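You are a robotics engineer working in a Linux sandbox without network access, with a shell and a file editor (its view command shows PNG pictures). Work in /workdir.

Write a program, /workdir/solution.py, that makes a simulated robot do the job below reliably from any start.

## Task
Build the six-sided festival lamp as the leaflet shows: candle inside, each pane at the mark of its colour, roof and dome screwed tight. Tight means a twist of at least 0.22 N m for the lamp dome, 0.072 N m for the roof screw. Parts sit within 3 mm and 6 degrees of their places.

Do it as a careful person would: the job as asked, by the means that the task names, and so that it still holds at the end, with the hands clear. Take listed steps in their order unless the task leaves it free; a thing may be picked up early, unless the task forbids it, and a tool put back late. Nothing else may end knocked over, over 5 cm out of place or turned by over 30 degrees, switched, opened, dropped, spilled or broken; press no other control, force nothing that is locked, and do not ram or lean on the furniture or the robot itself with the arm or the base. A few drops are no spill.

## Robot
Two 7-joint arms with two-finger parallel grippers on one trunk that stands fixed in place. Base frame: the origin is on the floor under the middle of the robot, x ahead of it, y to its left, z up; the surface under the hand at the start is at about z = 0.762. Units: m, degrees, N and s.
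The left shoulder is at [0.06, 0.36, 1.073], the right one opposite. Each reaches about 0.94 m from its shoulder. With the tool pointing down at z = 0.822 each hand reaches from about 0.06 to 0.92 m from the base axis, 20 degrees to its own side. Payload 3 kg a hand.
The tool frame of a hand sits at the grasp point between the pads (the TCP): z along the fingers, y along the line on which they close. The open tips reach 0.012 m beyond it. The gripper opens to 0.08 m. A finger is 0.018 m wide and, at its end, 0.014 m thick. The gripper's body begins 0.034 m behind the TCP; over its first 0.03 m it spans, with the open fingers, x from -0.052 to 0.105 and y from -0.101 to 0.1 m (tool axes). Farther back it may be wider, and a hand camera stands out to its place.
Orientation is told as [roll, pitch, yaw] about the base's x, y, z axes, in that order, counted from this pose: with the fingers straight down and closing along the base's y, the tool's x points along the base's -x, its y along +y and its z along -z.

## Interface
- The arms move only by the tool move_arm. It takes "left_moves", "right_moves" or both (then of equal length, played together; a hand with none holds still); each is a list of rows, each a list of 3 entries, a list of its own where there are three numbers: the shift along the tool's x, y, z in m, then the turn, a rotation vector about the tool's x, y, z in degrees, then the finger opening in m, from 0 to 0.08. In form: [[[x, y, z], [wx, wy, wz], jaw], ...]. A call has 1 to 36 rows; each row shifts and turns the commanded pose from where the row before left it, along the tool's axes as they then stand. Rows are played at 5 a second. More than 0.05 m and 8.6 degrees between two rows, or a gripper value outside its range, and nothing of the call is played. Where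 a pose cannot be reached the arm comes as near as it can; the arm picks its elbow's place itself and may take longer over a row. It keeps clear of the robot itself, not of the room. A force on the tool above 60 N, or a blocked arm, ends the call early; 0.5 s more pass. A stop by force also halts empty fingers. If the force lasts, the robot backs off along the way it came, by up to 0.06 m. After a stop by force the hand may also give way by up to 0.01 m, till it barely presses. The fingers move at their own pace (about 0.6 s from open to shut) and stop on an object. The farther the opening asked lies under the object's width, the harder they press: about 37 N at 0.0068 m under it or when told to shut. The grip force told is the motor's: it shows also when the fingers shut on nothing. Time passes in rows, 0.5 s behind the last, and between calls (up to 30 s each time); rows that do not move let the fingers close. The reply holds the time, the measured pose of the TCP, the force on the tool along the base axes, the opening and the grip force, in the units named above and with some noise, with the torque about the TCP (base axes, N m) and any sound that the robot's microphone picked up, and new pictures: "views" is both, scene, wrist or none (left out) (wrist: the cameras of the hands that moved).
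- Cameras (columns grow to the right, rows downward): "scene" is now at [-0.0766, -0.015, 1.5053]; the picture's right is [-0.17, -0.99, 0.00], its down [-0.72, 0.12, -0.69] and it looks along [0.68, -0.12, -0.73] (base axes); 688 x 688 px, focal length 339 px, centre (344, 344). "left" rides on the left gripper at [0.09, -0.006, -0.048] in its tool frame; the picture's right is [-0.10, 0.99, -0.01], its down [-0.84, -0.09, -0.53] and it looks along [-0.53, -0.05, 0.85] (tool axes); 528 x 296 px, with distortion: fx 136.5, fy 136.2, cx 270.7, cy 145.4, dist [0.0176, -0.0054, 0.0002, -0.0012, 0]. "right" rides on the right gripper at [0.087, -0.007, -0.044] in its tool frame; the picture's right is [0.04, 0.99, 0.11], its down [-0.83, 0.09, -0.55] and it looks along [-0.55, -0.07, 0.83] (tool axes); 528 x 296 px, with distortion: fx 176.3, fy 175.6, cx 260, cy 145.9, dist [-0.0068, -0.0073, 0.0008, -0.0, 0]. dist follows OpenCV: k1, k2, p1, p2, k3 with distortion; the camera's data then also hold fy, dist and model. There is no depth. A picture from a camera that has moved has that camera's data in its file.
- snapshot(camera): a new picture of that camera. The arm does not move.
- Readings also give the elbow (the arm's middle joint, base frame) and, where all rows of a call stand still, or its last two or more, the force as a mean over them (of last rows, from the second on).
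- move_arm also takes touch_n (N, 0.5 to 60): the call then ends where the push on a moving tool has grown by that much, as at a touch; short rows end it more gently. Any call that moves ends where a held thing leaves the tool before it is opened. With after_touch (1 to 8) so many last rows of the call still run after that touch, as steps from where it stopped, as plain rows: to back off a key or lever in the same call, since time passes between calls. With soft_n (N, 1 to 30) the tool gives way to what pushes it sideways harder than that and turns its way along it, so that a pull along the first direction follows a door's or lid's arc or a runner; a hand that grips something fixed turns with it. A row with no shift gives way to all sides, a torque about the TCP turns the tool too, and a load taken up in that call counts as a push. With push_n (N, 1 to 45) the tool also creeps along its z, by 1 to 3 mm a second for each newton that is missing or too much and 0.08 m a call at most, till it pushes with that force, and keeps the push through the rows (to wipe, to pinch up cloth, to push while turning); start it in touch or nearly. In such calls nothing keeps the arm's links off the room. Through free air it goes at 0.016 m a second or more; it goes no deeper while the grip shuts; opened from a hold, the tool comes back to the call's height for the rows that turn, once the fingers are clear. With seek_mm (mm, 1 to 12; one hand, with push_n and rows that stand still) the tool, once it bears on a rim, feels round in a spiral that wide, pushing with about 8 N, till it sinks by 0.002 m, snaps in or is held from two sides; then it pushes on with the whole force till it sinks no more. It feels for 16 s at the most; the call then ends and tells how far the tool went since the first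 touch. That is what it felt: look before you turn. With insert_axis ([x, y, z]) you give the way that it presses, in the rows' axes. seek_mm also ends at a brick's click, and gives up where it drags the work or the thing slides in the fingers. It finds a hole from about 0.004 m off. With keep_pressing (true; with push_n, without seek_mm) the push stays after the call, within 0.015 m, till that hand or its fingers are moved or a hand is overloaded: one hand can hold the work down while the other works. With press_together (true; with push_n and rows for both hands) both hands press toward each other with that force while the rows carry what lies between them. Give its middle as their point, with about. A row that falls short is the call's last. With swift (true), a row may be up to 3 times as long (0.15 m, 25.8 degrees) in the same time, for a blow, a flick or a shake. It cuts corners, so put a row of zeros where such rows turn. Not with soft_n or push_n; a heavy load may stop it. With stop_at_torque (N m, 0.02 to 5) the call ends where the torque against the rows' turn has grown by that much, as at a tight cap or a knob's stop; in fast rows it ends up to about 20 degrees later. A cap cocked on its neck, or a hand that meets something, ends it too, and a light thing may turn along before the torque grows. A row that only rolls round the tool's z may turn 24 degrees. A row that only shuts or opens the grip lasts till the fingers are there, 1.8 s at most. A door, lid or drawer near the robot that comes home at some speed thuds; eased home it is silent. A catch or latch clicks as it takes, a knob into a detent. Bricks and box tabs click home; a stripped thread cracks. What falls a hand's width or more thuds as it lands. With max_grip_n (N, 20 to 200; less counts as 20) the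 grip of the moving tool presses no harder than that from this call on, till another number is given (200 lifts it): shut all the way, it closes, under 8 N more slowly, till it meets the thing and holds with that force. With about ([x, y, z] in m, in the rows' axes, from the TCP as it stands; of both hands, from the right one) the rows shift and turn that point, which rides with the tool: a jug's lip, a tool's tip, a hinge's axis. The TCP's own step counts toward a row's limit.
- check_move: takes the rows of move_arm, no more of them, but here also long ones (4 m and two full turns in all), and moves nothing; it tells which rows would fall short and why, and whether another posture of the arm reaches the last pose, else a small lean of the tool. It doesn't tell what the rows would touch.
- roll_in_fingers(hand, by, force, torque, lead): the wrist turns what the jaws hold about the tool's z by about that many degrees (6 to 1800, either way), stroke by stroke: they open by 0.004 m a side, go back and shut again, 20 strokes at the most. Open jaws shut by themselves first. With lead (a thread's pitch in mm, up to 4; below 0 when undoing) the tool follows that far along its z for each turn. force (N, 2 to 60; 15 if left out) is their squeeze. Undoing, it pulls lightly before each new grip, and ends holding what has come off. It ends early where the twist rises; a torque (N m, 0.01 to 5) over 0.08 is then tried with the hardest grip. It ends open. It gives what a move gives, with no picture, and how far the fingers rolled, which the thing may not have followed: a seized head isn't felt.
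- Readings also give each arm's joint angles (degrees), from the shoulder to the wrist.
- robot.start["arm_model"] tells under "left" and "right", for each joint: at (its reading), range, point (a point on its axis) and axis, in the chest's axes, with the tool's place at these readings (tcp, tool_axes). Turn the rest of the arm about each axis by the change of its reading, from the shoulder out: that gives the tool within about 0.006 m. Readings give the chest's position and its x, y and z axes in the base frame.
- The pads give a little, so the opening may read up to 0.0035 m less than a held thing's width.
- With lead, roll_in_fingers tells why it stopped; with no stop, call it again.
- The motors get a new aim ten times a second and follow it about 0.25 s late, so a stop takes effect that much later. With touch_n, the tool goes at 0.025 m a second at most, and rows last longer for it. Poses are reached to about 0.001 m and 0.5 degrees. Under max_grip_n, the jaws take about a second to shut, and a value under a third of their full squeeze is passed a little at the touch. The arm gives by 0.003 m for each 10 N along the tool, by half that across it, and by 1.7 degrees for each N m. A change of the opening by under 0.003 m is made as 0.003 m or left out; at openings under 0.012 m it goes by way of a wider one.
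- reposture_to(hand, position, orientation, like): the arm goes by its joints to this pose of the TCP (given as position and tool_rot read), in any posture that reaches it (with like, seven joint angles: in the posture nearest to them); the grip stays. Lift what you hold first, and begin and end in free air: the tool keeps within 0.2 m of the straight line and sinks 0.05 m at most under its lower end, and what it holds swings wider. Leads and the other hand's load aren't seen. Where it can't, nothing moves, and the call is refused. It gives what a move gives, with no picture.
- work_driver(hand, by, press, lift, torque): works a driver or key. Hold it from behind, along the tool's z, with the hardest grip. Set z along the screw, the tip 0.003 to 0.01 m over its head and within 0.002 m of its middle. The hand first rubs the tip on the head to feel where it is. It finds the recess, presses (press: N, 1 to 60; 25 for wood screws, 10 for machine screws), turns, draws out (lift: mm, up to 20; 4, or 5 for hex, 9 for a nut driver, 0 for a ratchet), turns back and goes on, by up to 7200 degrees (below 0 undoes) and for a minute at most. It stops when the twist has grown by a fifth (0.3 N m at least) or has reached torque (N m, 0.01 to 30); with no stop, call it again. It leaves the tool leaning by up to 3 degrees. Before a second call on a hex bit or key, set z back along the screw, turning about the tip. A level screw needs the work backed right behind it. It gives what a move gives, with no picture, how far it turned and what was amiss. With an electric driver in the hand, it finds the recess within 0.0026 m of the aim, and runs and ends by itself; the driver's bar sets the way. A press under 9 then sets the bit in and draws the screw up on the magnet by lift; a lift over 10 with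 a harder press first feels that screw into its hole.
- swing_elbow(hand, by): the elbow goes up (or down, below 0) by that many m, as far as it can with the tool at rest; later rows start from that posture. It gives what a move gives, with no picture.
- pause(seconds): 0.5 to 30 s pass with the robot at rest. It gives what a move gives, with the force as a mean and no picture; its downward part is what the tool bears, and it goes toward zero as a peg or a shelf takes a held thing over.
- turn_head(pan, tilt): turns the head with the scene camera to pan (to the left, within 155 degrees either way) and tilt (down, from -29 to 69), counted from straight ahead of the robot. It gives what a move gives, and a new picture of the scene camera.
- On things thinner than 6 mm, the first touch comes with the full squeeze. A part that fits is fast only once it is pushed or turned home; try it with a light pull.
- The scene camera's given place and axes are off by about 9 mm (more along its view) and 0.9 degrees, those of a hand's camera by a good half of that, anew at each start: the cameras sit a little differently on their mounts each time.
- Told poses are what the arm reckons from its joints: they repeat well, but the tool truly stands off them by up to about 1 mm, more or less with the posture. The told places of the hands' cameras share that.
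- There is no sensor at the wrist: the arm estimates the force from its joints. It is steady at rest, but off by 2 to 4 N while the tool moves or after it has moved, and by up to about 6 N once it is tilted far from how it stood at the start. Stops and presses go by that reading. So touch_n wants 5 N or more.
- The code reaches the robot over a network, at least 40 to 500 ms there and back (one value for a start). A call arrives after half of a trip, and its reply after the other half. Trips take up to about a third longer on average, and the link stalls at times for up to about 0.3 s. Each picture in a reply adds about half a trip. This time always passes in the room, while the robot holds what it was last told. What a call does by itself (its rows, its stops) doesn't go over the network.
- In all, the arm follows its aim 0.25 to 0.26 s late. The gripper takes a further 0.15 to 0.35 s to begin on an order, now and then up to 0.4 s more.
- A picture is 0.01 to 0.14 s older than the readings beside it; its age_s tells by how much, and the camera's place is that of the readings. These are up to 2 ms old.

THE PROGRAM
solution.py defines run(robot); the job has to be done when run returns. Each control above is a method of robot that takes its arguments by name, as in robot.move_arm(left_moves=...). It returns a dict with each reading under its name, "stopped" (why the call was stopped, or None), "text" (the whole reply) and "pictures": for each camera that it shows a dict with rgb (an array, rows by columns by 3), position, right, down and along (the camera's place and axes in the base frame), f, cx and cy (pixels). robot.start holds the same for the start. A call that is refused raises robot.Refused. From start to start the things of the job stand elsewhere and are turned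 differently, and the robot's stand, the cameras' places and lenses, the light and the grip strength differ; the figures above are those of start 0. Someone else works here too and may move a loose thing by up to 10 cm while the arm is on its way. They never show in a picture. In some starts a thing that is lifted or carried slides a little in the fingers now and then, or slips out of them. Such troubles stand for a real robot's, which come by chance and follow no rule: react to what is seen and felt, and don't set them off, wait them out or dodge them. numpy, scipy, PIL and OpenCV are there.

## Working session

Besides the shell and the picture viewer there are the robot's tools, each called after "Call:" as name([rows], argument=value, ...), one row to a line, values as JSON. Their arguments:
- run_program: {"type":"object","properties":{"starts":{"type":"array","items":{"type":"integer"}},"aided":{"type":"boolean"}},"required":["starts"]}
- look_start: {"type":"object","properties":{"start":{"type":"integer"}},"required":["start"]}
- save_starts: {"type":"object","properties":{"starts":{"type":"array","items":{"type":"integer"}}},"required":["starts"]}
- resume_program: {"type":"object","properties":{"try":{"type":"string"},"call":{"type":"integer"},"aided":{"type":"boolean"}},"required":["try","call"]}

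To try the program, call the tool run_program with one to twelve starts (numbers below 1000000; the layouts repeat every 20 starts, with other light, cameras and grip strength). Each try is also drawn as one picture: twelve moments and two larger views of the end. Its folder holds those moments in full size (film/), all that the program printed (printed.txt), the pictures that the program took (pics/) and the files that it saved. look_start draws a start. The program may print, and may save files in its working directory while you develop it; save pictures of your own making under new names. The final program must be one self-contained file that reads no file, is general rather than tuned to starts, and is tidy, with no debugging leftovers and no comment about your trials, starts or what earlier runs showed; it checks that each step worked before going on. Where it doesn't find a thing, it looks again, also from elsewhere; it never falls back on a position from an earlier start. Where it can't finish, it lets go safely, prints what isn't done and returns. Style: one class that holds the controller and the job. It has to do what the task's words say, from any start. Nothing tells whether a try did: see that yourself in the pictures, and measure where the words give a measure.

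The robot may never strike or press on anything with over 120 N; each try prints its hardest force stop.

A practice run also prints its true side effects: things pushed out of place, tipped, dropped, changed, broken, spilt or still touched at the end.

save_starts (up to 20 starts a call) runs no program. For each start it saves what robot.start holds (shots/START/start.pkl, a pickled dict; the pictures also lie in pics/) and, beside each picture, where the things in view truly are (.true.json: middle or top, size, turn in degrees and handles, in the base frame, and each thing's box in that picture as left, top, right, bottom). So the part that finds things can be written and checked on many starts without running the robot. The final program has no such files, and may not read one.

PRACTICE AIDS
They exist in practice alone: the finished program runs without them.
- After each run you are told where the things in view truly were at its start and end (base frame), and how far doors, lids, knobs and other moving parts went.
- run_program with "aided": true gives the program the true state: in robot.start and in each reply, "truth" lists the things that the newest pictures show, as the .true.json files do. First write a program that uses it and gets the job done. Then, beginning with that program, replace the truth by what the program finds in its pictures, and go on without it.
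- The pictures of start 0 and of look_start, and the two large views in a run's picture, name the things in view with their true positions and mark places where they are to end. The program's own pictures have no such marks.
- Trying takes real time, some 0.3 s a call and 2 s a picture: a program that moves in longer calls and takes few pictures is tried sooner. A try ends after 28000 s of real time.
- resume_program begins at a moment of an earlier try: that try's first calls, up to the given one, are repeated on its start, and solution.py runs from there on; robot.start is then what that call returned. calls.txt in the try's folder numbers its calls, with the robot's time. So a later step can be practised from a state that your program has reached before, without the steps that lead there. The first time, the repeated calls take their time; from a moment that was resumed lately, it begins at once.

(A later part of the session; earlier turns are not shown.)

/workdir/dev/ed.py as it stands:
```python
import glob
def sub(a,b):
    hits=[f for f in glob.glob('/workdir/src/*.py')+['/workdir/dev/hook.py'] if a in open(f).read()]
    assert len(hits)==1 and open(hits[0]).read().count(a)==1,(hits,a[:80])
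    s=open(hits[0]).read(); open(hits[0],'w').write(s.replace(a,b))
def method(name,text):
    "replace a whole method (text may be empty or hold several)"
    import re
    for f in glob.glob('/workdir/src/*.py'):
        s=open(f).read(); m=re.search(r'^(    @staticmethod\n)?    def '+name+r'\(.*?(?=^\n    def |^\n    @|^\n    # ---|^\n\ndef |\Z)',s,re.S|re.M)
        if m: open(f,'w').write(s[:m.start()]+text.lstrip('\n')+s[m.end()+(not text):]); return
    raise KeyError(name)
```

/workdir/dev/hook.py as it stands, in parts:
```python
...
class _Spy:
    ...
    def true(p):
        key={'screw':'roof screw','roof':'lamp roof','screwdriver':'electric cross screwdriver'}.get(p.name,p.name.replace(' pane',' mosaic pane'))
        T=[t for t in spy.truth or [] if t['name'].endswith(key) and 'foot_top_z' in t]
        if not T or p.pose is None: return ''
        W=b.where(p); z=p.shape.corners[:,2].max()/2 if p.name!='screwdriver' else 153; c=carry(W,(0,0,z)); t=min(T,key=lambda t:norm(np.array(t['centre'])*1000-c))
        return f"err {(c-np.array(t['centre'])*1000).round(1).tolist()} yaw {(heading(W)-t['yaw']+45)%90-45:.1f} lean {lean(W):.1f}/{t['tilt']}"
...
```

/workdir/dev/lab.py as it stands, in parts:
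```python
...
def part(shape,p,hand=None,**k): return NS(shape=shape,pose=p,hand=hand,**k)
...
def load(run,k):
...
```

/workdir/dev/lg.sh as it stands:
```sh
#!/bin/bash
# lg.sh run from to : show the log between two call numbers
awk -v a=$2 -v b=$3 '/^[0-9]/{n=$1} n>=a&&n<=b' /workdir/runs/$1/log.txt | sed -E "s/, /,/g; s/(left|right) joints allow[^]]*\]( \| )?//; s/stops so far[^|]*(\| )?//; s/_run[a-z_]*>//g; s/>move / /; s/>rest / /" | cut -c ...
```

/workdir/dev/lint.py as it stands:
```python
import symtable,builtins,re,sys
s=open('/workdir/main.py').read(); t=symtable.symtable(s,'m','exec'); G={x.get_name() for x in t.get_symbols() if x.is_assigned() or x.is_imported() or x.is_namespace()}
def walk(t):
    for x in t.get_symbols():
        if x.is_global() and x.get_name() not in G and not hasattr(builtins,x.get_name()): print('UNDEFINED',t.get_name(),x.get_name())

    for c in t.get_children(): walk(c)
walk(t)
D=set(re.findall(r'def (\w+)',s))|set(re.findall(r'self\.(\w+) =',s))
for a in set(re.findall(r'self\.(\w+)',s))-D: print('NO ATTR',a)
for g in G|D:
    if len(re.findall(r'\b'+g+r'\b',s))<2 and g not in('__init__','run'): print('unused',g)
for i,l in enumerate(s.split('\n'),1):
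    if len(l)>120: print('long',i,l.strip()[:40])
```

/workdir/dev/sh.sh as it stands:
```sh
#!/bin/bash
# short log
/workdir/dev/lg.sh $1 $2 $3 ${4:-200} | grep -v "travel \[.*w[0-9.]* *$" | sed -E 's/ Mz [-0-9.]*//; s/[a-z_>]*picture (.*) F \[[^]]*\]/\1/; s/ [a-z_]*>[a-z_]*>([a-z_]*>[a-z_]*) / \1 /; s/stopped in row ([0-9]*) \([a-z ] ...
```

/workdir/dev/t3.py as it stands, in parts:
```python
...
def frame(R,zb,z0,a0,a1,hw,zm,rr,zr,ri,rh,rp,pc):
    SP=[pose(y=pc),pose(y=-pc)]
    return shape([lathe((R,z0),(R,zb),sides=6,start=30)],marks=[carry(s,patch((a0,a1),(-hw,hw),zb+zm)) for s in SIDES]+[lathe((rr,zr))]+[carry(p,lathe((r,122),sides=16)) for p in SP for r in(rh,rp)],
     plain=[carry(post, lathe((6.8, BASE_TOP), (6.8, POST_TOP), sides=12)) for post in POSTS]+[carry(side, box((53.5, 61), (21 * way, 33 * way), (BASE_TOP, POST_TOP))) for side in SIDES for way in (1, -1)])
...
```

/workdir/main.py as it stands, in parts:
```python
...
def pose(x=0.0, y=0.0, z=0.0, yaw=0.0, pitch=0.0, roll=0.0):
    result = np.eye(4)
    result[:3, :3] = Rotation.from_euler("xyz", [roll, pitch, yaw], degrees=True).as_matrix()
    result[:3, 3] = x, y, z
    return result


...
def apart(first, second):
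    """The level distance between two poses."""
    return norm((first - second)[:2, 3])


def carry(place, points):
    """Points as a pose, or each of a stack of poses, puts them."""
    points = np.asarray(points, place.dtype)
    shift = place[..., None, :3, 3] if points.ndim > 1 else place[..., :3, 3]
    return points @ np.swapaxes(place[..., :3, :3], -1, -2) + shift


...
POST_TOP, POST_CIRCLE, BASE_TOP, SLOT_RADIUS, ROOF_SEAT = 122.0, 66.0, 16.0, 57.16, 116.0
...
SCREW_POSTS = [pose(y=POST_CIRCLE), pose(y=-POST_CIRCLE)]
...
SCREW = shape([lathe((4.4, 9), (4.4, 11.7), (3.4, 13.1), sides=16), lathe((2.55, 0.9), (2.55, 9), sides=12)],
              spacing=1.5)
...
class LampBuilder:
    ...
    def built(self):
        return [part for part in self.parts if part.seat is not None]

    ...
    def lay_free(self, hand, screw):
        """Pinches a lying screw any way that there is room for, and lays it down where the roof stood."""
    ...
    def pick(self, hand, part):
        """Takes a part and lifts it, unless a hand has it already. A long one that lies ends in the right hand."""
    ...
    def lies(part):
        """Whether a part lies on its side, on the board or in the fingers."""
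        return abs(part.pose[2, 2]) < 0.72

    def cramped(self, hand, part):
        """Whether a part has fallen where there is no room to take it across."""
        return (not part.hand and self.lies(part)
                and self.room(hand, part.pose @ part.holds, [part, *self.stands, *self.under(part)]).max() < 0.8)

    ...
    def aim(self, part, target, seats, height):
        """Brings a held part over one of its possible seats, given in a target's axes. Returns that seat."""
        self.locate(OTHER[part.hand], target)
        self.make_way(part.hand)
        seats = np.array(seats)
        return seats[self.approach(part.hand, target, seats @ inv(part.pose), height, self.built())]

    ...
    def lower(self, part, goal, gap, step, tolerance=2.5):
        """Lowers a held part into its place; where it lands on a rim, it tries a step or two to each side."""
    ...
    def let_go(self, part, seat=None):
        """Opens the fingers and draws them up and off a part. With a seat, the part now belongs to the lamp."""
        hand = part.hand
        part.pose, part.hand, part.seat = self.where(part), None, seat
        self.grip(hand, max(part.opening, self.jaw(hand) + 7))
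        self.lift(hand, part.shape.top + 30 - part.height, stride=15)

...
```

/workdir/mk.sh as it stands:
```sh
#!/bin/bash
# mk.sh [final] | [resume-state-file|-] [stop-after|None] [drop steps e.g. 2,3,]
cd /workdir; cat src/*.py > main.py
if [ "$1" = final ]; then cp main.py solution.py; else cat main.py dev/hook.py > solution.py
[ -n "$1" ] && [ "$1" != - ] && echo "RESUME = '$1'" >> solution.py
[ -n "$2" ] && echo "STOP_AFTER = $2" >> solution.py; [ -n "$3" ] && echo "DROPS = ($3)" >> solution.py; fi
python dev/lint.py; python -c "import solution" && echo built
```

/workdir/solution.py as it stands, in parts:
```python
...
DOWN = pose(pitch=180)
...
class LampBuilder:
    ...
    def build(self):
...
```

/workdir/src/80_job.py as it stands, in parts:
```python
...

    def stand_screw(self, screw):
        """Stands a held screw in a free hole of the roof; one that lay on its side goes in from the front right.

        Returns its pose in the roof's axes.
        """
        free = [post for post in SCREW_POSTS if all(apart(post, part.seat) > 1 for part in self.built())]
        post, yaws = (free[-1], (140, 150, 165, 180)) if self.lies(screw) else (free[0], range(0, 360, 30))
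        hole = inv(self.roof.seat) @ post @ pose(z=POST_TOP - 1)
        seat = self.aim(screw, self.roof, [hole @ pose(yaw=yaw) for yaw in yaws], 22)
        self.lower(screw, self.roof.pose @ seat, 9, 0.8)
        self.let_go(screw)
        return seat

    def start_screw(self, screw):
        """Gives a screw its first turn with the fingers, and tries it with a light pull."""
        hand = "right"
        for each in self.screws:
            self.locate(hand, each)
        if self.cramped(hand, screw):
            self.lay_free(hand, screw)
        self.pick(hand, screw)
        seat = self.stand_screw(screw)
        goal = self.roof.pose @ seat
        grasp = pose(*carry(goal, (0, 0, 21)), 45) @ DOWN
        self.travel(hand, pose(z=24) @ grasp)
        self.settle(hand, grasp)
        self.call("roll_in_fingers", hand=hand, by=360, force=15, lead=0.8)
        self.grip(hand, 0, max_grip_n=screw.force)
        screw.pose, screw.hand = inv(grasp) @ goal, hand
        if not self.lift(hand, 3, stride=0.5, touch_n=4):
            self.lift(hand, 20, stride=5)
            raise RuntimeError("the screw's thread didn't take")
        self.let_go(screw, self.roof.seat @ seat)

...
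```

View /workdir/tmp/m.png

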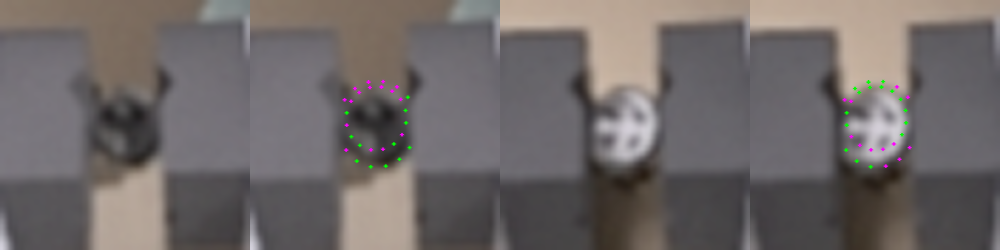

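```bash
cd /workdir; sed -i 's/self.lower(screw, self.roof.pose @ seat, 9, 0.8)/self.lower(screw, self.roof.pose @ seat, 9, 1.0)/' src/80_job.py; cd dev; python - <<'E'
from lab import *
S=pickle.load(open('/workdir/runs/048_start78/state11.pkl','rb')); S['_n']=358; S['openings']['right']=0
S['_parts'][14].update(pose=None,spot=pose(585,-82,890)); pickle.dump(S,open('/workdir/tmp/st.pkl','wb'))
E
cd ..; ./mk.sh /workdir/tmp/st.pkl 12
```

```text
built
```

Call:
resume_program(try="048_start78", call=358)

```text
start 78: the program ran to its end; ended at 818 s after 42 calls; force stops 0; side effects: none; picture: runs/049_start78/film.png
truly, at the start (base frame, m): yellow mosaic pane middle [0.656, 0.266, 0.817], turned 34.0 degrees; red mosaic pane middle [0.462, 0.123, 0.817], turned 108.0 degrees; blue mosaic pane middle [0.55, 0.258, 0.817], turned 88.0 degrees; yellow mosaic pane middle [0.638, 0.152, 0.817], turned 100.0 degrees; red mosaic pane middle [0.566, 0.145, 0.817], turned -172.0 degrees; blue mosaic pane middle [0.491, 0.264, 0.817], turned -98.0 degrees; battery candle middle [0.497, -0.191, 0.813], turned 19.0 degrees; lamp roof middle [0.476, -0.303, 0.783], turned 87.0 degrees; roof screw middle [0.423, -0.142, 0.771], turned 57.0 degrees; lamp dome middle [0.66, -0.197, 0.8], turned 46.0 degrees; electric cross screwdriver middle [0.653, -0.324, 0.924], turned -90.0 degrees; way bar (green end pushed in: it drives in; red: o middle [0.647, -0.325, 0.873], slid to 0.005 (shut -0.005, open 0.005); electric cross screwdriver shaft middle [0.651, -0.326, 0.82], turned to 0.1 degrees (shut 0.0, open 360.0); lamp frame middle [0.587, -0.015, 0.826], turned -89.0 degrees; tool block middle [0.651, -0.326, 0.8], turned -90.0 degrees; lamp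 board middle [0.567, -0.024, 0.769], turned -90.0 degrees
truly, at the end (base frame, m): yellow mosaic pane middle [0.527, -0.025, 0.833], turned -90.0 degrees; red mosaic pane middle [0.556, -0.075, 0.833], turned 150.0 degrees; blue mosaic pane middle [0.555, 0.024, 0.833], turned 30.0 degrees; yellow mosaic pane middle [0.641, -0.025, 0.833], turned 90.0 degrees; red mosaic pane middle [0.613, 0.024, 0.833], turned -30.0 degrees; blue mosaic pane middle [0.612, -0.074, 0.833], turned 30.0 degrees; battery candle middle [0.584, -0.025, 0.829], turned 17.0 degrees; lamp roof middle [0.584, -0.024, 0.899], turned 90.0 degrees; roof screw middle [0.584, -0.091, 0.892], turned -164.0 degrees; lamp dome middle [0.66, -0.197, 0.8], turned 46.0 degrees; electric cross screwdriver middle [0.653, -0.324, 0.924], turned -90.0 degrees
truly, parts that move: way bar (green end pushed in: it drives in; red: o slides from -5 (shut) to 5 (open) mm: 5 at the start, 5 to 5 on the way, 5 at the end; electric cross screwdriver shaft turns from 0 (shut) to 360 (open) degrees: 0.1 at the start, 0.1 to 0.1 on the way, 0.1 at the end
[400] The lamp is built.
[400] sim 818s real 157s
```

```bash
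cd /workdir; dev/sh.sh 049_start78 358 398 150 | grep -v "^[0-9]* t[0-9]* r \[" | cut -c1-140
```

```text
    search screw  True [0.68,0.53] [588.4,-82.2,887.1,0.0,0.0,1.3] 
366 t730 r make_way>park [594.1,-667.9,1165.1] [-0.2,0.0,20.0] F [-0.6,0.6,1.1] w0.0  right hand out of reach,approached as f
367 t733 r make_way>park [594.1,-667.8,1164.2] [0.0,0.1,19.8] F [0.9,0.4,2.3] w0.0  
    search screw  True [0.73,0.65] [588.2,-82.2,886.9,0.0,0.0,1.3] 
373 t745 r take>settle [588.0,-82.2,917.9] [-0.2,0.1,16.2] F [-2.4,0.2,2.4] w15.1  
374 t748 r take_by_top>take [588.3,-81.8,905.7] [0.3,-0.1,16.2] F [-0.2,-0.4,2.6] w15.1  
375 t750 r take>grip [588.4,-82.1,905.8] [0.3,-0.1,16.2] F [-0.5,-1.0,1.8] w7.8  
376 t752 r lift>lift [587.4,-81.6,980.4] [0.2,-0.1,16.2] F [0.2,-0.6,1.0] w8.1  
    search screw HELD True [0.42,0.45] [0.4,-0.4,19.8,179.4,-1.8,-164.9] 
    search roof  True [0.31,0.78] [584.3,-23.7,880.6,0.0,0.0,-0.1] 
    search screw HELD True [0.49,0.48] [0.3,-0.5,20.0,179.5,-1.3,-164.9] 
    search roof  True [0.88,0.77] [584.5,-23.9,880.9,0.0,0.0,-0.1] 
387 t770 r bring>settle [583.9,-90.6,914.7] [0.2,-1.6,74.5] F [0.4,-0.2,2.7] w8.1  
388 t771 r bring>settle [584.0,-89.7,914.5] [0.2,-1.6,74.5] F [0.6,-0.2,2.5] w8.1  
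389 t773 r lift>lift [584.4,-90.5,906.2] [0.4,-1.6,74.5] F [-0.5,-0.6,2.8] w8.1  r7 TOUCH
390 t774 r let_go>grip [584.5,-89.5,906.0] [0.4,-1.6,74.5] F [-0.7,-0.6,2.4] w15.1  
391 t775 r lift>lift [584.5,-89.9,930.0] [0.3,-1.6,74.4] F [-1.1,-0.6,0.2] w15.1  
393 t778 r start_screw>settle [583.4,-89.7,907.1] [0.2,0.3,44.9] F [-1.2,0.4,1.9] w15.1  
394 t779 r start_screw>settle [584.6,-90.2,907.1] [0.2,0.3,44.9] F [-0.8,-0.1,1.5] w15.1  
395 t807 r start_screw [584.4,-90.6,906.6] [0.6,-0.3,44.7] F [1.1,-0.7,1.2] w15.1  fingers rolled: 360.0 | strokes: 4
396 t809 r start_screw>grip [584.4,-90.6,906.6] [0.5,-0.3,44.6] F [1.2,-0.7,1.2] w7.8  
397 t811 r start_screw>lift>lift [584.4,-90.6,906.6] [0.5,-0.3,44.6] F [0.7,-0.9,1.2] w7.8  r6 TOUCH
398 t812 r start_screw>let_go>grip [584.4,-90.6,906.6] [0.5,-0.3,44.6] F [1.1,-0.8,1.2] w14.8  
```

```bash
cd /workdir/dev; cat > e.py <<'E'
from ed import *
method('stand_screw','''
    def stand_screw(self, hand, screw):
        """Stands a screw in a free hole of the roof, unless it is there already, and returns that seat.

        One that lay on its side goes in from the front right.
        """
        free = [post @ pose(z=POST_TOP - 1) for post in SCREW_POSTS
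                if all(apart(post, part.seat) > 1 for part in self.built())]
        for seat in free:
            if norm(carry(self.frame.pose @ seat - screw.pose, (0, 0, SCREW.top))) < 3:
                return seat
        if self.cramped(hand, screw):
            self.lay_free(hand, screw)
        self.pick(hand, screw)
        seat, yaws = (free[-1], (140, 150, 165, 180)) if self.lies(screw) else (free[0], range(0, 360, 30))
        hole = self.aim(screw, self.roof, [inv(self.roof.seat) @ seat @ pose(yaw=yaw) for yaw in yaws], 22)
        self.lower(screw, self.roof.pose @ hole, 9, 1.0)
        self.let_go(screw)
        return seat
''')
sub('''        if self.cramped(hand, screw):
            self.lay_free(hand, screw)
        self.pick(hand, screw)
        seat = self.stand_screw(screw)
        goal = self.roof.pose @ seat
''','''        seat = self.stand_screw(hand, screw)
        goal = self.frame.pose @ seat
''')
sub("self.let_go(screw, self.roof.seat @ seat)","self.let_go(screw, seat)")
E
python e.py; cd ..; ./mk.sh; grep -n "def start_screw" -A20 src/80_job.py
```

```text
built
114:    def start_screw(self, screw):
115-        """Gives a screw its first turn with the fingers, and tries it with a light pull."""
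116-        hand = "right"
117-        for each in self.screws:
118-            self.locate(hand, each)
119-        seat = self.stand_screw(hand, screw)
120-        goal = self.frame.pose @ seat
121-        grasp = pose(*carry(goal, (0, 0, 21)), 45) @ DOWN
122-        self.travel(hand, pose(z=24) @ grasp)
123-        self.settle(hand, grasp)
124-        self.call("roll_in_fingers", hand=hand, by=360, force=15, lead=0.8)
125-        self.grip(hand, 0, max_grip_n=screw.force)
126-        screw.pose, screw.hand = inv(grasp) @ goal, hand
127-        if not self.lift(hand, 3, stride=0.5, touch_n=4):
128-            self.lift(hand, 20, stride=5)
129-            raise RuntimeError("the screw's thread didn't take")
130-        self.let_go(screw, seat)
131-
132-    def drive_screw(self, screw):
133-        hand = "right"
134-        self.pick(hand, self.driver)
```

```bash
cd /workdir/dev; cat > e.py <<'E'
from ed import *
sub('''        grasp = pose(*carry(goal, (0, 0, 21)), 45) @ DOWN
''','''        grasp = pose(*carry(goal, (0, 0, 21)), 45) @ DOWN
        self.openings[hand] = screw.opening
''')
E
python e.py; cat > x8.py <<'E'
def experiment(b,spy):
    t=b.thread; E={2:(4,0),3:(-4,0),4:(0,2.2),5:(2.5,0),6:(-2.5,0),7:(0,-2.2)}
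    b.thread=lambda pane,seat: t(pane,seat@pose(*E[spy.k])); b.build()
E
cd ..; ./mk.sh - 9; cat dev/x8.py >> solution.py
```

```text
built
```

Call:
run_program(starts=[6,15,2], aided=true)

```text
start 6: the program ran to its end; ended at 527 s after 250 calls; force stops 0; side effects: none; picture: runs/050_start6/film.png
truly, at the start (base frame, m): blue mosaic pane middle [0.685, 0.13, 0.802], turned 74.0 degrees; red mosaic pane middle [0.616, 0.136, 0.802], turned 172.0 degrees; yellow mosaic pane middle [0.507, 0.021, 0.802], turned -20.0 degrees; blue mosaic pane middle [0.6, 0.02, 0.802], turned -12.0 degrees; red mosaic pane middle [0.679, 0.011, 0.802], turned 170.0 degrees; yellow mosaic pane middle [0.536, 0.142, 0.802], turned 12.0 degrees; battery candle middle [0.53, -0.31, 0.798], turned -173.0 degrees; lamp roof middle [0.526, -0.474, 0.769], turned 171.0 degrees; lamp dome middle [0.684, -0.359, 0.785], turned -114.0 degrees; electric cross screwdriver middle [0.67, -0.493, 0.909], turned -93.0 degrees; way bar (green end pushed in: it drives in; red: o middle [0.666, -0.493, 0.859], slid to 0.005 (shut -0.005, open 0.005); lamp frame middle [0.622, -0.155, 0.811], turned -93.0 degrees; tool block middle [0.671, -0.493, 0.785], turned -93.0 degrees; lamp board middle [0.602, -0.154, 0.754], turned -93.0 degrees
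truly, at the end (base frame, m): blue mosaic pane middle [0.565, -0.149, 0.818], turned -93.0 degrees; red mosaic pane middle [0.653, -0.104, 0.818], turned -33.0 degrees; yellow mosaic pane middle [0.649, -0.202, 0.818], turned 27.0 degrees; blue mosaic pane middle [0.68, -0.155, 0.818], turned 87.0 degrees; red mosaic pane middle [0.591, -0.199, 0.818], turned -33.0 degrees; yellow mosaic pane middle [0.597, -0.101, 0.818], turned -153.0 degrees; battery candle middle [0.622, -0.152, 0.814], turned 157.0 degrees; lamp roof middle [0.526, -0.474, 0.769], turned 171.0 degrees; lamp dome middle [0.684, -0.358, 0.785], turned -114.0 degrees; electric cross screwdriver middle [0.67, -0.494, 0.909], turned -93.0 degrees; electric cross screwdriver shaft middle [0.671, -0.493, 0.806], turned to -0.0 degrees (shut 0.0, open 360.0); tool block middle [0.671, -0.493, 0.785], turned -93.0 degrees
truly, parts that move: way bar (green end pushed in: it drives in; red: o slides from -5 (shut) to 5 (open) mm: 5 at the start, 5 to 5 on the way, 5 at the end; electric cross screwdriver shaft turns from 0 (shut) to 360 (open) degrees: -0 at the start, -0 to -0 on the way, -0 at the end
[250] The lamp is built.
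[250] sim 527s real 772s

start 15: the program ran to its end; ended at 612 s after 314 calls; force stops 0; side effects: none; picture: runs/050_start15/film.png
truly, at the start (base frame, m): blue mosaic pane middle [0.517, 0.327, 0.777], turned -163.0 degrees; red mosaic pane middle [0.421, 0.196, 0.777], turned -86.0 degrees; yellow mosaic pane middle [0.35, 0.189, 0.777], turned -147.0 degrees; blue mosaic pane middle [0.354, 0.308, 0.777], turned 173.0 degrees; red mosaic pane middle [0.501, 0.212, 0.777], turned 151.0 degrees; yellow mosaic pane middle [0.428, 0.318, 0.777], turned 167.0 degrees; battery candle middle [0.422, -0.116, 0.773], turned 170.0 degrees; lamp roof middle [0.376, -0.301, 0.743], turned 64.0 degrees; roof screw middle [0.348, -0.142, 0.74], turned -84.0 degrees; lamp dome middle [0.576, -0.162, 0.76], turned 55.0 degrees; electric cross screwdriver middle [0.574, -0.297, 0.884], turned -84.0 degrees; way bar (green end pushed in: it drives in; red: o middle [0.569, -0.297, 0.833], slid to 0.005 (shut -0.005, open 0.005); tool block middle [0.575, -0.296, 0.76], turned -84.0 degrees; festival lamp leaflet middle [0.743, 0.153, 0.844], turned -83.0 degrees; lamp frame middle [0.477, 0.031, 0.786], turned -84.0 degrees; lamp board middle [0.457, 0.029, 0.729], turned -84.0 degrees
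truly, at the end (base frame, m): blue mosaic pane middle [0.533, 0.031, 0.793], turned -86.0 degrees; red mosaic pane middle [0.451, -0.023, 0.793], turned -26.0 degrees; yellow mosaic pane middle [0.508, -0.019, 0.793], turned -146.0 degrees; blue mosaic pane middle [0.419, 0.024, 0.793], turned 94.0 degrees; red mosaic pane middle [0.502, 0.08, 0.793], turned 154.0 degrees; yellow mosaic pane middle [0.445, 0.077, 0.793], turned -146.0 degrees; battery candle middle [0.476, 0.03, 0.789], turned 141.0 degrees; lamp roof middle [0.376, -0.301, 0.743], turned 64.0 degrees; lamp dome middle [0.576, -0.162, 0.76], turned 55.0 degrees
truly, parts that move: way bar (green end pushed in: it drives in; red: o slides from -5 (shut) to 5 (open) mm: 5 at the start, 5 to 5 on the way, 5 at the end; electric cross screwdriver shaft turns from 0 (shut) to 360 (open) degrees: 0 at the start, 0 to 0 on the way, -0 at the end
[115] Trouble with pane 2: the blue pane catches 2 mm down its grooves
[131] Trouble with pane 2: the blue pane catches 2 mm down its grooves
[179] Trouble with pane 3: the red pane catches 2 mm down its grooves
[283] Trouble with pane 6: the yellow pane catches 1 mm down its grooves
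[314] The lamp is built.
[314] sim 612s real 927s

start 2: the program ran to its end; ended at 463 s after 248 calls; force stops 0; side effects: none; picture: runs/050_start2/film.png
truly, at the start (base frame, m): red mosaic pane middle [0.475, 0.093, 0.849], turned -5.0 degrees; blue mosaic pane middle [0.573, 0.205, 0.849], turned 170.0 degrees; yellow mosaic pane middle [0.421, 0.085, 0.849], turned 84.0 degrees; red mosaic pane middle [0.576, 0.077, 0.849], turned -172.0 degrees; blue mosaic pane middle [0.417, 0.215, 0.849], turned -153.0 degrees; yellow mosaic pane middle [0.488, 0.209, 0.849], turned 95.0 degrees; battery candle middle [0.389, -0.241, 0.845], turned -44.0 degrees; lamp roof middle [0.372, -0.348, 0.816], turned 41.0 degrees; lamp dome middle [0.53, -0.263, 0.832], turned 142.0 degrees; electric cross screwdriver middle [0.524, -0.425, 0.956], turned -96.0 degrees; way bar (green end pushed in: it drives in; red: o middle [0.519, -0.425, 0.906], slid to 0.005 (shut -0.005, open 0.005); lamp frame middle [0.496, -0.085, 0.858], turned -96.0 degrees; tool block middle [0.525, -0.425, 0.832], turned -96.0 degrees; lamp board middle [0.476, -0.083, 0.801], turned -96.0 degrees; festival lamp leaflet middle [0.8, -0.101, 0.927], turned -96.0 degrees
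truly, at the end (base frame, m): red mosaic pane middle [0.552, -0.09, 0.865], turned 84.0 degrees; blue mosaic pane middle [0.528, -0.037, 0.865], turned -36.0 degrees; yellow mosaic pane middle [0.517, -0.136, 0.865], turned -156.0 degrees; red mosaic pane middle [0.437, -0.078, 0.865], turned -96.0 degrees; blue mosaic pane middle [0.461, -0.131, 0.865], turned -36.0 degrees; yellow mosaic pane middle [0.472, -0.031, 0.865], turned -156.0 degrees; battery candle middle [0.494, -0.083, 0.861], turned -40.0 degrees; lamp roof middle [0.372, -0.348, 0.816], turned 41.0 degrees; roof screw middle [0.338, -0.199, 0.813], turned 125.0 degrees; roof screw middle [0.335, -0.229, 0.813], turned -96.0 degrees; lamp dome middle [0.53, -0.263, 0.832], turned 142.0 degrees; electric cross screwdriver middle [0.524, -0.426, 0.956], turned -96.0 degrees; way bar (green end pushed in: it drives in; red: o middle [0.519, -0.425, 0.906], slid to 0.005 (shut -0.005, open 0.005); electric cross screwdriver shaft middle [0.524, -0.425, 0.852], turned to -0.0 degrees (shut 0.0, open 360.0); tool block middle [0.525, -0.425, 0.832], turned -96.0 degrees
truly, parts that move: way bar (green end pushed in: it drives in; red: o slides from -5 (shut) to 5 (open) mm: 5 at the start, 5 to 5 on the way, 5 at the end; electric cross screwdriver shaft turns from 0 (shut) to 360 (open) degrees: -0 at the start, -0 to -0 on the way, -0 at the end
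[137] Trouble with pane 3: the blue pane catches 6 mm down its grooves
[248] The lamp is built.
[248] sim 463s real 736s
```

```bash
cd /workdir; ls shots | tr '\n' ' '; cat > dev/t51.py <<'E'
import glob,json,numpy as np,collections
G=collections.defaultdict(list)
for d in sorted(glob.glob('/workdir/shots/*'),key=lambda d:int(d.split('/')[-1])):
    k=int(d.split('/')[-1]); T={}
    for f in glob.glob(d+'/pics/*.true.json'):
        J=json.load(open(f)); J=J if isinstance(J,list) else J.get('things',J)
        for t in J:
            if t['name'] in('lamp roof','battery candle','lamp dome','lamp frame'): T[t['name']]=np.array(t['centre'])
    for g in G[k%20]:
        if max(np.linalg.norm((g[0][n]-T[n])[:2]) for n in T if n in g[0])<.004: g[1].append(k); break
    else: G[k%20].append((T,[k]))
for l in sorted(G):
    if len(G[l])>1: print(l,[g[1] for g in G[l]])
E
python dev/t51.py
```

```text
0 1 10 100 101 102 103 104 105 106 107 108 109 11 110 111 112 113 114 115 116 117 118 119 12 13 14 15 16 17 18 19 2 3 4 5 6 7 8 9 
```

Call:
save_starts(starts=[200,201,202,203,204,205,206,207,208,209,210,211,212,213,214,215,216,217,218,219])

```text
shots/200: start.pkl, pics/000_scene.true.json, pics/000_right.true.json, pics/000_left.true.json
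shots/201: start.pkl, pics/000_scene.true.json, pics/000_right.true.json, pics/000_left.true.json
shots/202: start.pkl, pics/000_scene.true.json, pics/000_right.true.json, pics/000_left.true.json
shots/203: start.pkl, pics/000_scene.true.json, pics/000_right.true.json, pics/000_left.true.json
shots/204: start.pkl, pics/000_scene.true.json, pics/000_right.true.json, pics/000_left.true.json
shots/205: start.pkl, pics/000_scene.true.json, pics/000_right.true.json, pics/000_left.true.json
shots/206: start.pkl, pics/000_scene.true.json, pics/000_right.true.json, pics/000_left.true.json
shots/207: start.pkl, pics/000_scene.true.json, pics/000_right.true.json, pics/000_left.true.json
shots/208: start.pkl, pics/000_scene.true.json, pics/000_right.true.json, pics/000_left.true.json
shots/209: start.pkl, pics/000_scene.true.json, pics/000_right.true.json, pics/000_left.true.json
shots/210: start.pkl, pics/000_scene.true.json, pics/000_right.true.json, pics/000_left.true.json
shots/211: start.pkl, pics/000_scene.true.json, pics/000_right.true.json, pics/000_left.true.json
shots/212: start.pkl, pics/000_scene.true.json, pics/000_right.true.json, pics/000_left.true.json
shots/213: start.pkl, pics/000_scene.true.json, pics/000_right.true.json, pics/000_left.true.json
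shots/214: start.pkl, pics/000_scene.true.json, pics/000_right.true.json, pics/000_left.true.json
shots/215: start.pkl, pics/000_scene.true.json, pics/000_right.true.json, pics/000_left.true.json
shots/216: start.pkl, pics/000_scene.true.json, pics/000_right.true.json, pics/000_left.true.json
shots/217: start.pkl, pics/000_scene.true.json, pics/000_right.true.json, pics/000_left.true.json
shots/218: start.pkl, pics/000_scene.true.json, pics/000_right.true.json, pics/000_left.true.json
shots/219: start.pkl, pics/000_scene.true.json, pics/000_right.true.json, pics/000_left.true.json
```

```bash
cd /workdir; python dev/t51.py; python - <<'E'
import json
for k in (6,106,206,12,112,212):
    J=json.load(open(f'shots/{k}/pics/000_scene.true.json')); J=J if isinstance(J,list) else J['things']
    print(k,[(t['name'][-5:],[round(x*1000) for x in t['centre']]) for t in J if t['name'] in('lamp roof','lamp frame','roof screw','lamp dome')])
E
```

```text
6 [(' roof', [517, -487, 769]), (' dome', [714, -321, 785]), ('frame', [630, -153, 811])]
106 [(' roof', [517, -487, 769]), (' dome', [714, -321, 785]), ('frame', [630, -153, 811])]
206 [(' roof', [517, -487, 769]), (' dome', [714, -321, 785]), ('frame', [630, -153, 811])]
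12 [(' roof', [397, -339, 810]), (' dome', [611, -237, 826]), ('frame', [534, -31, 852])]
112 [(' roof', [397, -339, 810]), (' dome', [611, -237, 826]), ('frame', [534, -31, 852])]
212 [(' roof', [397, -339, 810]), (' dome', [611, -237, 826]), ('frame', [534, -31, 852])]
```

```bash
cd /workdir; ./mk.sh
```

```text
built
```

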